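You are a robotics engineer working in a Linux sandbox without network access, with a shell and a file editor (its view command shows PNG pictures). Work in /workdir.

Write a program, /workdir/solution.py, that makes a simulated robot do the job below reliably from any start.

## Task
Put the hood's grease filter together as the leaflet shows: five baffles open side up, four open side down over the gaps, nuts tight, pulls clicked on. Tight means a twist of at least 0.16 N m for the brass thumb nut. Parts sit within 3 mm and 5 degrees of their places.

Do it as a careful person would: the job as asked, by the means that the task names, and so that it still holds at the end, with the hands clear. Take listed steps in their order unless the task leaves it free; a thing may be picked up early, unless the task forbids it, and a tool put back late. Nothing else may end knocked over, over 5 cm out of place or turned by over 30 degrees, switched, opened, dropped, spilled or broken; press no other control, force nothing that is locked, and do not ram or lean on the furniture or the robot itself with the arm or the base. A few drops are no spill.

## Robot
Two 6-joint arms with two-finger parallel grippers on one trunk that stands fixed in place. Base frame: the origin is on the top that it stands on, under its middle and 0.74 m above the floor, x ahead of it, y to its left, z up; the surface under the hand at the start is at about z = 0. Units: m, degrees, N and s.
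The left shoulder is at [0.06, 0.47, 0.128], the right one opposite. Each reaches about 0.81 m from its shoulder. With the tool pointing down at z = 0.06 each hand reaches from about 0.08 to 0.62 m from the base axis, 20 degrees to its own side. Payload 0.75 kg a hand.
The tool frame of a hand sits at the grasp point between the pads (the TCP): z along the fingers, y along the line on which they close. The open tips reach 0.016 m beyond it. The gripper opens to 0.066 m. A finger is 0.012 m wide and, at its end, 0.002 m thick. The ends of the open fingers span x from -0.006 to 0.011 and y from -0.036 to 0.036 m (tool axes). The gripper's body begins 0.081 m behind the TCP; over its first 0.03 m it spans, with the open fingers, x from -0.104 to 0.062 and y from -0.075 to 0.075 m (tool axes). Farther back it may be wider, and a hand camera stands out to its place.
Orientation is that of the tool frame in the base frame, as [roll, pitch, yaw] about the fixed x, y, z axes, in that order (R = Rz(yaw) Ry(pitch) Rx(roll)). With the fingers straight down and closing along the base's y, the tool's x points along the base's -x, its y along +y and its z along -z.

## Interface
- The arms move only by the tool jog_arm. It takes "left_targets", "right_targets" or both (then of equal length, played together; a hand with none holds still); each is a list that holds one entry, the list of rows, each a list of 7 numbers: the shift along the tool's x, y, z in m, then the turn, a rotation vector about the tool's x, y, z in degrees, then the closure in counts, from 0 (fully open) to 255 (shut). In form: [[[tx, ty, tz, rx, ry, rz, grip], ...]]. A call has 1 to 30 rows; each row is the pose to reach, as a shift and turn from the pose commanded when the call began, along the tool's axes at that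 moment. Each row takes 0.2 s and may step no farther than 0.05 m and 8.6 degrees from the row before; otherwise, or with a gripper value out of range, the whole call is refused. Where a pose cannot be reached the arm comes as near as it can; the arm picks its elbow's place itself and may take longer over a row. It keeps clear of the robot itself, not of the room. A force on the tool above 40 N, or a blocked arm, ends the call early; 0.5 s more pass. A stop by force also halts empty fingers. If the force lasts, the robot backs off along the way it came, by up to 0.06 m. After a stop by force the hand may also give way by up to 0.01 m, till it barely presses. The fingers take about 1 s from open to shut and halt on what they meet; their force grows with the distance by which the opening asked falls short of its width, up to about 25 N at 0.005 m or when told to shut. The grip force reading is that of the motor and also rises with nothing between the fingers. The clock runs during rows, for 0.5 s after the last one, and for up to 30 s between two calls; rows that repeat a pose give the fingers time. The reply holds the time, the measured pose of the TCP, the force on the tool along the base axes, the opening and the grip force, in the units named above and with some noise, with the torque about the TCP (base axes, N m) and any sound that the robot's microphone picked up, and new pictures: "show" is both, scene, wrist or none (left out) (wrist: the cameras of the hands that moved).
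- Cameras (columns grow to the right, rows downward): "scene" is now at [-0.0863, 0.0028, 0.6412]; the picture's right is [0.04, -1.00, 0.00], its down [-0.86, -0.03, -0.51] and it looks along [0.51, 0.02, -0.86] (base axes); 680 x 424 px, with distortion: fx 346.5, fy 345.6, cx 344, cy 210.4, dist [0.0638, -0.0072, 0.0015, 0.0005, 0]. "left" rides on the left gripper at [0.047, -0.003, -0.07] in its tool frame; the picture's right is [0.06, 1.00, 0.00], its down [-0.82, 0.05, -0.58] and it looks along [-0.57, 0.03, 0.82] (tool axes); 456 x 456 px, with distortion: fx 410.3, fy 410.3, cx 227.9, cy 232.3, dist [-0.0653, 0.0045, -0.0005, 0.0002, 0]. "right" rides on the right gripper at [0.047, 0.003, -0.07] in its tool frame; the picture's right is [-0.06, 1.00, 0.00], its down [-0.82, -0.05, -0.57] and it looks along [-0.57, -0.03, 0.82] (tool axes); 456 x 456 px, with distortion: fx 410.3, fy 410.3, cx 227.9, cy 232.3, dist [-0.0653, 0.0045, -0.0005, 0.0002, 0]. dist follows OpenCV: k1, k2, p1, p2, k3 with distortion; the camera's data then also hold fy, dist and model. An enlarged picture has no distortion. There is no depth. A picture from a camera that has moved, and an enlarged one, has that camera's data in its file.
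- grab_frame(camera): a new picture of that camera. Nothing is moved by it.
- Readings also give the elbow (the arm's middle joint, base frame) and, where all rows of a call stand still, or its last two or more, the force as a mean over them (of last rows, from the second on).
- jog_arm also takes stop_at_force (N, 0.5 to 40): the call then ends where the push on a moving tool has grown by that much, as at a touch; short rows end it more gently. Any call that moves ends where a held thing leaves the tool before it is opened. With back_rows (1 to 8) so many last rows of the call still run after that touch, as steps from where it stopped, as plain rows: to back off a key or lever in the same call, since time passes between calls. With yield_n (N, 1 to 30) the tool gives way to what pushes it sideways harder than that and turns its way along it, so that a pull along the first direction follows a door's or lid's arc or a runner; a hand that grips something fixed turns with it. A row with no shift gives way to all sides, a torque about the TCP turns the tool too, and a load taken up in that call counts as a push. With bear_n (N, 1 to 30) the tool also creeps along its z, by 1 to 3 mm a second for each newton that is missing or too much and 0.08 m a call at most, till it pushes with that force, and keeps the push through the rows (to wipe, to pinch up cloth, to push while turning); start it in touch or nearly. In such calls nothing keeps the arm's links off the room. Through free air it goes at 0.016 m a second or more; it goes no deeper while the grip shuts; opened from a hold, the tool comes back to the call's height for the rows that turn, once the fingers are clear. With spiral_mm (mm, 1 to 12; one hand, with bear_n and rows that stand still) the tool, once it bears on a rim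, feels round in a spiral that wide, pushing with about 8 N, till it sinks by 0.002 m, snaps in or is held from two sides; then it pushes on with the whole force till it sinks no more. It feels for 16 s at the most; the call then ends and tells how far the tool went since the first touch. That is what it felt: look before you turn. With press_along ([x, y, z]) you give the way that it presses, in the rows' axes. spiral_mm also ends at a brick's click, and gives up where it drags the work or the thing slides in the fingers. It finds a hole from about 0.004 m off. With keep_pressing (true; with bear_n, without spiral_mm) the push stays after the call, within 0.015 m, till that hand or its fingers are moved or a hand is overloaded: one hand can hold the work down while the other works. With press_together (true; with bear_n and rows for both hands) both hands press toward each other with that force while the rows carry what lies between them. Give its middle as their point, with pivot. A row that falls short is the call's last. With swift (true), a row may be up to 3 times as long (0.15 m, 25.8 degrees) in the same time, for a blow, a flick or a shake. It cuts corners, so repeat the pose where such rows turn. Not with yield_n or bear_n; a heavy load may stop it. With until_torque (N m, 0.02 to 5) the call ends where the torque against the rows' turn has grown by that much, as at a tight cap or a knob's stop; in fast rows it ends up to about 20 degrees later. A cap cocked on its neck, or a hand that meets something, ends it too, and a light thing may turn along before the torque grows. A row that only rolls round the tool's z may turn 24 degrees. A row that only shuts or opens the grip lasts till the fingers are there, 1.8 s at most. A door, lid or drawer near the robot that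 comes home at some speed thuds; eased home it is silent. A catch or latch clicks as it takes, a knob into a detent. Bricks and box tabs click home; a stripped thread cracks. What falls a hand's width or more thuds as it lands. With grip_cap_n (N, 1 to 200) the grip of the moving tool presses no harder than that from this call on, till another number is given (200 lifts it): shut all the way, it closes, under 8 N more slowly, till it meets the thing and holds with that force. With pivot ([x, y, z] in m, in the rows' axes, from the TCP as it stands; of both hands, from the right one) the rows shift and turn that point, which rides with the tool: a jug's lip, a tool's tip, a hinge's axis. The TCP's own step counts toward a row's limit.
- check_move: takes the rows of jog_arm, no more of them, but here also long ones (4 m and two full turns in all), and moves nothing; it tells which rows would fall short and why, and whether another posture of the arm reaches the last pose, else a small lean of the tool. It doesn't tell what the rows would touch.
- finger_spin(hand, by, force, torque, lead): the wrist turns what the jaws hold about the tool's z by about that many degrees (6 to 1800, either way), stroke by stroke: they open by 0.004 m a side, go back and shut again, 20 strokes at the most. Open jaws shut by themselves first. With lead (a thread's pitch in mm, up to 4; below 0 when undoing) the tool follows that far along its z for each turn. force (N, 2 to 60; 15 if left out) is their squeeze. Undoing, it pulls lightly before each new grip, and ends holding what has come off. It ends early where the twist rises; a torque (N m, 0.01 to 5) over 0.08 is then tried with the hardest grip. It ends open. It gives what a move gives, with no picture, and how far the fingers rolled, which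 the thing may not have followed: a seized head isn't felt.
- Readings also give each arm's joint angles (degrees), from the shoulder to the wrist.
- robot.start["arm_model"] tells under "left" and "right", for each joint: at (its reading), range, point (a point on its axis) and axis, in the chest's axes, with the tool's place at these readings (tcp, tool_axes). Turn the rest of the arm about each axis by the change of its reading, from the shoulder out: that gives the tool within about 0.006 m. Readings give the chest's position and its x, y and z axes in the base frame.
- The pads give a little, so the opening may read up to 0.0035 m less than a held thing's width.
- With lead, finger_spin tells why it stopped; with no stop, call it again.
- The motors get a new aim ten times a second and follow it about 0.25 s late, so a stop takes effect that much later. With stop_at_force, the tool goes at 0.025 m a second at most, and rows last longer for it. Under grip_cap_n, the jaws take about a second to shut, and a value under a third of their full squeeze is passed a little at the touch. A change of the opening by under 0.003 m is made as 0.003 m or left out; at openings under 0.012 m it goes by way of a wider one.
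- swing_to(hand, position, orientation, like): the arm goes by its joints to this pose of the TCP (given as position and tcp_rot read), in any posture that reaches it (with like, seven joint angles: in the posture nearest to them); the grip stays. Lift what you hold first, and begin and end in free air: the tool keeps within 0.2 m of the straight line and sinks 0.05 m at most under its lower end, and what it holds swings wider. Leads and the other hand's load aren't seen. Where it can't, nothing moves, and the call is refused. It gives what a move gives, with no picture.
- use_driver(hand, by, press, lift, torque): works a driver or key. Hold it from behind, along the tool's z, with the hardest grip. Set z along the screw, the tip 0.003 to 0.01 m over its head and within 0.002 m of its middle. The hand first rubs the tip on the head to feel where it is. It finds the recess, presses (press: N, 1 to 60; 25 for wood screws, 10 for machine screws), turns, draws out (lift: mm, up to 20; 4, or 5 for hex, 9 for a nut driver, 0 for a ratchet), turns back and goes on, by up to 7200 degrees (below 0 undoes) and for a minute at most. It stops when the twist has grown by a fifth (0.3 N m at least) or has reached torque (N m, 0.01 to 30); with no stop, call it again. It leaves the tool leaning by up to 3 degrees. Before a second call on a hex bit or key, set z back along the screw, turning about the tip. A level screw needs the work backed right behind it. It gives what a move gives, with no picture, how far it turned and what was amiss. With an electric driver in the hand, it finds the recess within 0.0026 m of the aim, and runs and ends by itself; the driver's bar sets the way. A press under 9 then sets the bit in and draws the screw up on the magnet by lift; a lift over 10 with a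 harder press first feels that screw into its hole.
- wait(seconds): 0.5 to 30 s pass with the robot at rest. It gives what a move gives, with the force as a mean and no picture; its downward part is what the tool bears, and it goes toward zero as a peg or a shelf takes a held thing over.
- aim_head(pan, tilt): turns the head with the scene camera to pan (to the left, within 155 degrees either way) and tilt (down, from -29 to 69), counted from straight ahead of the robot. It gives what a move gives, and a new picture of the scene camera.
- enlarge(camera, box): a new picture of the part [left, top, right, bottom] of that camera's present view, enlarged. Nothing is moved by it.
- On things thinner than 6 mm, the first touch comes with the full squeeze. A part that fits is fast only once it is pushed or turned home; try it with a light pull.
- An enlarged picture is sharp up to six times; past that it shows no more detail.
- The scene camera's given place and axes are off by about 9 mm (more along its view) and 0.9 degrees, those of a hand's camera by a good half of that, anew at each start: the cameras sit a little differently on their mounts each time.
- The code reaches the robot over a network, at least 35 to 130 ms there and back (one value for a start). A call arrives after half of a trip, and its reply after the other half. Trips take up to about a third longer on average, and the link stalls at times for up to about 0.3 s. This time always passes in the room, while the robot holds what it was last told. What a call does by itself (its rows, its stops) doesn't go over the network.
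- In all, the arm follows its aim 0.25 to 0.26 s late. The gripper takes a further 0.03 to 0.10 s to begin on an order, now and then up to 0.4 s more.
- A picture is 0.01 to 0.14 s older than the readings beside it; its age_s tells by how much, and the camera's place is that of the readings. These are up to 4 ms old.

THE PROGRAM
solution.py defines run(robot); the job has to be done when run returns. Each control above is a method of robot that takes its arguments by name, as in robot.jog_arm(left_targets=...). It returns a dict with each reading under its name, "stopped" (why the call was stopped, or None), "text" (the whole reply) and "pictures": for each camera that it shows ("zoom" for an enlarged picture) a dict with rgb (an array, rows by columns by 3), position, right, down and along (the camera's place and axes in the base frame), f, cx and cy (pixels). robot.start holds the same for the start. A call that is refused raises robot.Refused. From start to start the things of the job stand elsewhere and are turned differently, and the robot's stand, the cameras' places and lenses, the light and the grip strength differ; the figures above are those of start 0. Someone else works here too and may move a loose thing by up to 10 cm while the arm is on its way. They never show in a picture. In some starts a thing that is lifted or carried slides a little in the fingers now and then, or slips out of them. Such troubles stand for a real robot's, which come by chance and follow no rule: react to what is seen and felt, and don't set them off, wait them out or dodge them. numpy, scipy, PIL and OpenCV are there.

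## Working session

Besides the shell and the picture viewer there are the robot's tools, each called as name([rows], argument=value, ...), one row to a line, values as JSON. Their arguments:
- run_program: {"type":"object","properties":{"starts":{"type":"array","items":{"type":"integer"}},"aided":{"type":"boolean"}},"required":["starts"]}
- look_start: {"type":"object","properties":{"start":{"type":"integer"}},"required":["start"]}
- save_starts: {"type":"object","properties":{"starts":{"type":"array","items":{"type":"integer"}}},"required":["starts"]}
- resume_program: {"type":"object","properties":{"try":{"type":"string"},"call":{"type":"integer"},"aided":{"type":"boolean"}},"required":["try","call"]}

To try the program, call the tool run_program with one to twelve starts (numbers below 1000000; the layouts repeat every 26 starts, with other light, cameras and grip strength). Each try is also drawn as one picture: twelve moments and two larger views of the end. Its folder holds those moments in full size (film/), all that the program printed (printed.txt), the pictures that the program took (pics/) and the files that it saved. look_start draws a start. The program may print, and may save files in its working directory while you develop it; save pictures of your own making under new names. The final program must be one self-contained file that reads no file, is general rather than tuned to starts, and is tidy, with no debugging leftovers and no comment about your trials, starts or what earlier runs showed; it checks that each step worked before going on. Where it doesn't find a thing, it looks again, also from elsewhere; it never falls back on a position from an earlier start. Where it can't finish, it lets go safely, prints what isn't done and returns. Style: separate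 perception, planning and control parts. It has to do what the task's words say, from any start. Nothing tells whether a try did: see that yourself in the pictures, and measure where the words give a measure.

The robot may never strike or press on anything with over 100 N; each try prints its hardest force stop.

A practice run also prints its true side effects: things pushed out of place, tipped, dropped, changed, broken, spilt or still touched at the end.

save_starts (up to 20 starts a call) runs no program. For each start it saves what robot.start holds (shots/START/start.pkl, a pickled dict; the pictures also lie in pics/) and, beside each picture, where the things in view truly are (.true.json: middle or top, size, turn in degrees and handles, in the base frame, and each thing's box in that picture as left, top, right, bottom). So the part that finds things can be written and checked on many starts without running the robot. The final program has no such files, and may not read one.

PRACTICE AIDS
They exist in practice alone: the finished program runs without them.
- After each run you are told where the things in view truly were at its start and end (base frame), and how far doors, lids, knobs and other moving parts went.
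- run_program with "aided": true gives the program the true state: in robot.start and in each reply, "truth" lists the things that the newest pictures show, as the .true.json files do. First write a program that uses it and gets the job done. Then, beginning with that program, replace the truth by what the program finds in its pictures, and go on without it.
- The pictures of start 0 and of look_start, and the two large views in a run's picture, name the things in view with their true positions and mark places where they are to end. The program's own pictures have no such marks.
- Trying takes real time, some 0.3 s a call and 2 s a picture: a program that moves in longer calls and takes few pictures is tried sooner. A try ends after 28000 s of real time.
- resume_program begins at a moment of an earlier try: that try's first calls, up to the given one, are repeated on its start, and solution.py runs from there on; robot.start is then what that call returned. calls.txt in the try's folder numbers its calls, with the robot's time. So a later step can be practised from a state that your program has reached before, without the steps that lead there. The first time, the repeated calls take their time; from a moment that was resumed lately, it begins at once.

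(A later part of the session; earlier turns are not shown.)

```bash
cd /workdir; sed -n 1051,1160p runs/037_start137/log.txt | cut -c1-200 | grep -v " dq " | sed 's/  */ /g' | awk '!/ok w frame|ok H frame/' | head -75
```

```text
[549 818s] MOVE seat left (476 5 30.8 yaw -90.4 tilt 0.1) held [-12.8 -0.2 13. -0.1 -20.2 -0.1] 0.2s
[551 821s] ok w bar 0.90/p0.92 ext 28 u 0.5 [-0.1 0. 0. 0.1 0. 0. ] of 0.90/14 (#0)
[551 821s] TRUTH bar err [ 0.7 -1.4 0.6] frame err [-0.3 -2.7 -0. ] foot/top err [0.9 0.3] true rel [118. 1. 87.] yaw -91.0 -90.0 tilt 1
[552 823s] slid l 67 [-1.5 -0.6 -2.4 -0. -0.3 -0.1] [-1. 1. -0.]
[553 823s] ok w bar 0.91/p0.70 ext 28 u 0.2 [-0. -0. -0. 0. 0. 0.] of 0.91/15 0.89/9 (#0)
[554 823s] ok H bar 0.95/p0.96 ext 55 u 2.0 [-0.8 -1.2 -0.1 0.1 -0. -0.2] of 0.95/29 (#0)
[554 823s] TRUTH bar err [-1.8 0.1 -0. ] frame err [ 0.1 -2.4 -0. ] foot/top err [0.8 0.1] true rel [119. -1. 54.] yaw -90.0 -90.0 tilt 0
[554 823s] misfit 4.7 -2.8 [-3.9 -0.4 -2.8 0. -0.3 -0.5]
[555 825s] slid l 68 [-0.1 0.7 -2.2 0.3 0.5 -0.3] [-3. 3. -1.]
[556 825s] ok w bar 0.94/p0.83 ext 28 u 0.2 [ 0. 0. -0. 0. -0. 0.] of 0.94/16 (#0)
[556 825s] TRUTH bar err [-1.5 -0.3 -0.1] frame err [ 0.1 -2.4 -0. ] foot/top err [0.1 0.6] true rel [122. 0. 55.] yaw -90.0 -90.0 tilt 0
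[556 825s] misfit 1.1 -1.5 [-0.6 0.2 -1.9 0.2 0.4 -0.2]
[557 827s] slid l 68 [ 0.2 0.3 -1.5 0.2 0.5 0.1] [ 4. -3. -3.]
[558 827s] ok w bar 0.87/p0.61 ext 28 u 0.1 [ 0. -0. -0. 0. 0. 0.] of 0.87/14 0.89/9 (#0)
[558 827s] TRUTH bar err [-1.4 -0.3 0.6] frame err [ 0.1 -2.4 -0. ] foot/top err [-0.2 0.3] true rel [122. 0. 55.] yaw -90.0 -90.0 tilt 1
[558 827s] misfit 0.7 -0.9 [-0.5 0.2 -1.3 0.2 0.5 0.1]
[559 829s] slid l 65 [ 2.4 -1.3 8.1 -0.7 -0.6 0.5] [ 9. -7. 6.]
[560 829s] ok w bar 0.85/p0.63 ext 28 u 0.4 [ 0. 0. 0. -0.1 0. 0. ] of 0.85/13 0.92/10 (#0)
[560 829s] TRUTH bar err [-1.1 0. 0.5] frame err [-0.1 -2.2 -0. ] foot/top err [-1.6 2.5] true rel [125. -2. 52.] yaw -90.0 -90.0 tilt 1
[560 829s] misfit 4.0 10.0 [ 2.8 -1.4 8.7 -0.7 -0.7 0.6]
[561 834s] slid l 65 [ 2.6 -2.1 8.2 -0.9 -0.7 0.3] [ 11. -10. 2.]
[562 834s] ok w bar 0.85/p0.69 ext 28 u 0.4 [ 0. 0. 0. -0.1 0. 0. ] of 0.85/13 0.90/10 (#0)
[562 834s] TRUTH bar err [-0.9 0.1 0.4] frame err [-0.1 -2.3 -0. ] foot/top err [-1.7 2.5] true rel [124. -3. 52.] yaw -90.0 -90.0 tilt 1
[562 834s] misfit 3.4 10.0 [ 2. -2.3 8.6 -0.8 -0.6 0.3]
[563 835s] slid l 79 [ 0.2 1.5 -6. 0.5 0.2 0.1] [-2. 2. -4.]
[564 835s] ok w bar 0.98/p0.99 ext 29 u 0.4 [ 0.1 -0. 0. -0. 0. -0. ] of 0.75/10 0.98/12 (#1)
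[565 835s] ok H bar 0.94/p0.98 ext 67 u 5.1 [ 3.7 0.2 0.5 0. 0.2 -0.2] of 0.94/20 (#0)
[565 835s] TRUTH bar err [-0.2 -0.7 0.1] frame err [ 0. -2.2 -0. ] foot/top err [1. 0.1] true rel [121. 2. 66.] yaw -90.0 -90.0 tilt 1
[566 838s] slid l 70 [ 2.3 -0.4 0.6 -0.2 -0.5 0. ] [ 7. -6. -2.]
[567 838s] ok w bar 0.79/p0.30 ext 28 u 0.5 [-0.1 0. 0. -0. 0. 0. ] of 0.79/11 0.97/11 0.93/15 (#0)
[568 838s] ok H bar 0.93/p0.96 ext 54 u 1.3 [ 0.3 -0.1 0. -0. 0. -0.1] of 0.93/29 (#0)
[568 838s] TRUTH bar err [-0.7 -0.4 0.4] frame err [ 0.3 -2.3 -0. ] foot/top err [0.8 0.9] true rel [123. -1. 57.] yaw -90.0 -90.0 tilt 0
[568 838s] misfit 1.8 0.9 [ 1.2 -0.9 0.6 -0.2 -0.4 0.1]
[569 840s] slid l 69 [-0.1 0.2 -1.1 -0. 0.1 0.1] [ 3. -3. -1.]
[570 840s] ok w bar 0.90/p0.65 ext 28 u 0.3 [-0. -0. 0. 0. 0. -0.] of 0.90/15 0.97/11 (#0)
[570 840s] TRUTH bar err [-0.8 -0.7 0.9] frame err [ 0.3 -2.4 -0. ] foot/top err [ 1.8 -0.1] true rel [121. 0. 55.] yaw -90.0 -90.0 tilt 0
[570 840s] misfit 1.2 -0.9 [-0.9 -0.2 -0.9 -0. 0.1 0.1]
[571 841s] slid l 72 [ 0. 0.6 1.9 0.2 0. -0.1] [-9. 8. -3.]
[572 841s] ok w bar 0.90/p0.68 ext 28 u 0.4 [-0. -0. 0. 0. 0. -0.] of 0.90/15 0.98/12 (#0)
[572 841s] TRUTH bar err [-0.4 -0.8 0.4] frame err [ 0.3 -2.4 -0. ] foot/top err [0.7 0.1] true rel [121. 1. 58.] yaw -90.0 -90.0 tilt 1
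[572 841s] misfit 0.9 2.1 [-0.4 0.7 1.6 0.2 0. -0.1]
[573 843s] slid l 65 [ 0.8 -0.3 8.5 -0.5 -0.3 -0.5] [ 1. 1. 14.]
[574 843s] ok w bar 0.98/p0.97 ext 28 u 0.3 [ 0. -0.1 -0.1 0. 0.8 -0.1] of 0.74/10 0.69/3 0.98/16 (#2)
[574 843s] TRUTH bar err [-0.9 -0.4 0.3] frame err [ 0.3 -2.4 -0. ] foot/top err [0.4 1. ] true rel [122. -1. 52.] yaw -91.0 -90.0 tilt 0
[574 843s] misfit 1.3 8.9 [ 0. -0.8 8.5 0.3 -0.4 -0.6]
[575 848s] slid l 58 [ 1. -0.1 1.3 -0.3 -0.3 -0.2] [ 11. -10. 0.]
[576 848s] ok w bar 0.96/p0.00 ext 23 u 1.2 [ 0. -0.1 -0.9 -0.1 5. -0.3] of 0.40/1 0.45/-3 0.96/12 0.96/7 (#2)
[576 848s] TRUTH bar err [-0.7 -0. 0.4] frame err [ 0.2 -2.4 -0. ] foot/top err [0.4 0.4] true rel [122. -1. 44.] yaw -91.0 -90.0 tilt 5
[576 848s] misfit 1.4 8.9 [ 0.3 -0.5 0.6 4.8 -0.3 -0.5]
[577 850s] slid l 80 [-0.2 0.7 -5.2 0.3 0.5 -0.1] [ 1. -2. -5.]
[578 850s] ok w bar 0.98/p0.96 ext 25 u 0.2 [ 0. -0. -0. -0. 0. -0.] of 0.98/15 (#0)
[578 850s] TRUTH bar err [ 0.1 -1. 1. ] frame err [ 0.2 -2.4 -0. ] foot/top err [0.4 0.5] true rel [120. 1. 65.] yaw -91.0 -90.0 tilt 5
[579 852s] slid l 67 [ 0.9 1. -2.4 0.4 0.2 0.2] [10. -8. -2.]
[580 852s] ok w bar 0.94/p0.99 ext 25 u 0.1 [-0. 0. 0. -0. -0. 0.] of 0.94/14 (#0)
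[581 852s] ok H bar 0.93/p0.95 ext 48 u 0.7 [ 0.1 0.2 0.1 -0.2 0. -0. ] of 0.93/26 (#0)
[581 852s] TRUTH bar err [-0.7 -1.1 0.8] frame err [ 0.4 -2.2 -0. ] foot/top err [0.6 0.8] true rel [122. 1. 54.] yaw -90.0 -90.0 tilt 1
[581 852s] misfit 0.8 -1.4 [ 0.2 0.5 -2. 0.4 0.4 0.2]
[582 854s] slid l 61 [ 0.8 -0.6 4.2 -0.5 -0.4 -0.4] [ 2. -2. 5.]
[583 854s] ok w bar 0.95/p0.00 ext 22 u 0.7 [ 0.1 -0. -0.7 0.1 3.5 0.1] of 0.24/-4 0.95/12 0.96/8 (#1)
[583 854s] TRUTH bar err [-0.9 -0.5 0.2] frame err [ 0.4 -2.2 -0. ] foot/top err [0.3 1.1] true rel [122. -1. 47.] yaw -90.0 -90.0 tilt 3
[583 854s] misfit 1.2 8.8 [ 0. -0.9 3.4 3.1 -0.4 -0.4]
[583 854s] misfit 1.2 8.8 [ 0. -0.9 3.4 3.1 -0.4 -0.4]
[584 856s] slid l 81 [ 0.2 -0.2 -3.2 -0.2 0.3 -0.1] [ 2. -1. -5.]
[585 856s] ok w bar 0.96/p0.98 ext 24 u 0.8 [ 0. -0. -0. 0. 0.1 -0. ] of 0.96/14 (#0)
[585 856s] TRUTH bar err [-0.8 -1. -0. ] frame err [ 0.4 -2.3 -0. ] foot/top err [0.3 0.6] true rel [121. 0. 68.] yaw -90.0 -90.0 tilt 3
[586 858s] slid l 67 [ 0.9 0.4 -2.4 0.1 0. 0.1] [11. -8. -3.]
[587 858s] ok w bar 0.90/p0.97 ext 24 u 0.4 [-0. 0. -0. -0. 0. -0.] of 0.90/12 (#0)
[588 858s] ok H bar 0.92/p0.95 ext 47 u 0.6 [-0.1 0.1 0.1 -0.2 0. -0. ] of 0.92/25 (#0)
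[588 858s] TRUTH bar err [-0.6 -0.2 0.8] frame err [ 0.3 -2.3 -0. ] foot/top err [0.4 0.2] true rel [122. 0. 54.] yaw -90.0 -90.0 tilt 0
[588 858s] misfit 0.4 -1.8 [ 0.3 0.2 -2. 0.1 0.2 -0. ]
[589 860s] slid l 61 [ 0.6 -0.7 5.1 -0.6 -0.5 -0.4] [ 1. -1. 4.]
[590 860s] ok w bar 0.98/p0.97 ext 21 u 0.6 [ 0.1 0. -0.6 -0. 3. 0.1] of 0.44/1 0.50/-2 0.98/12 (#2)
[590 860s] TRUTH bar err [-0.9 -0.1 0.4] frame err [ 0.3 -2.4 -0. ] foot/top err [-0.2 0.9] true rel [122. -1. 48.] yaw -90.0 -90.0 tilt 2
[590 860s] misfit 1.0 9.0 [-0. -0.7 4.6 2.5 -0.5 -0.3]
[590 860s] misfit 1.0 9.0 [-0. -0.7 4.6 2.5 -0.5 -0.3]
```

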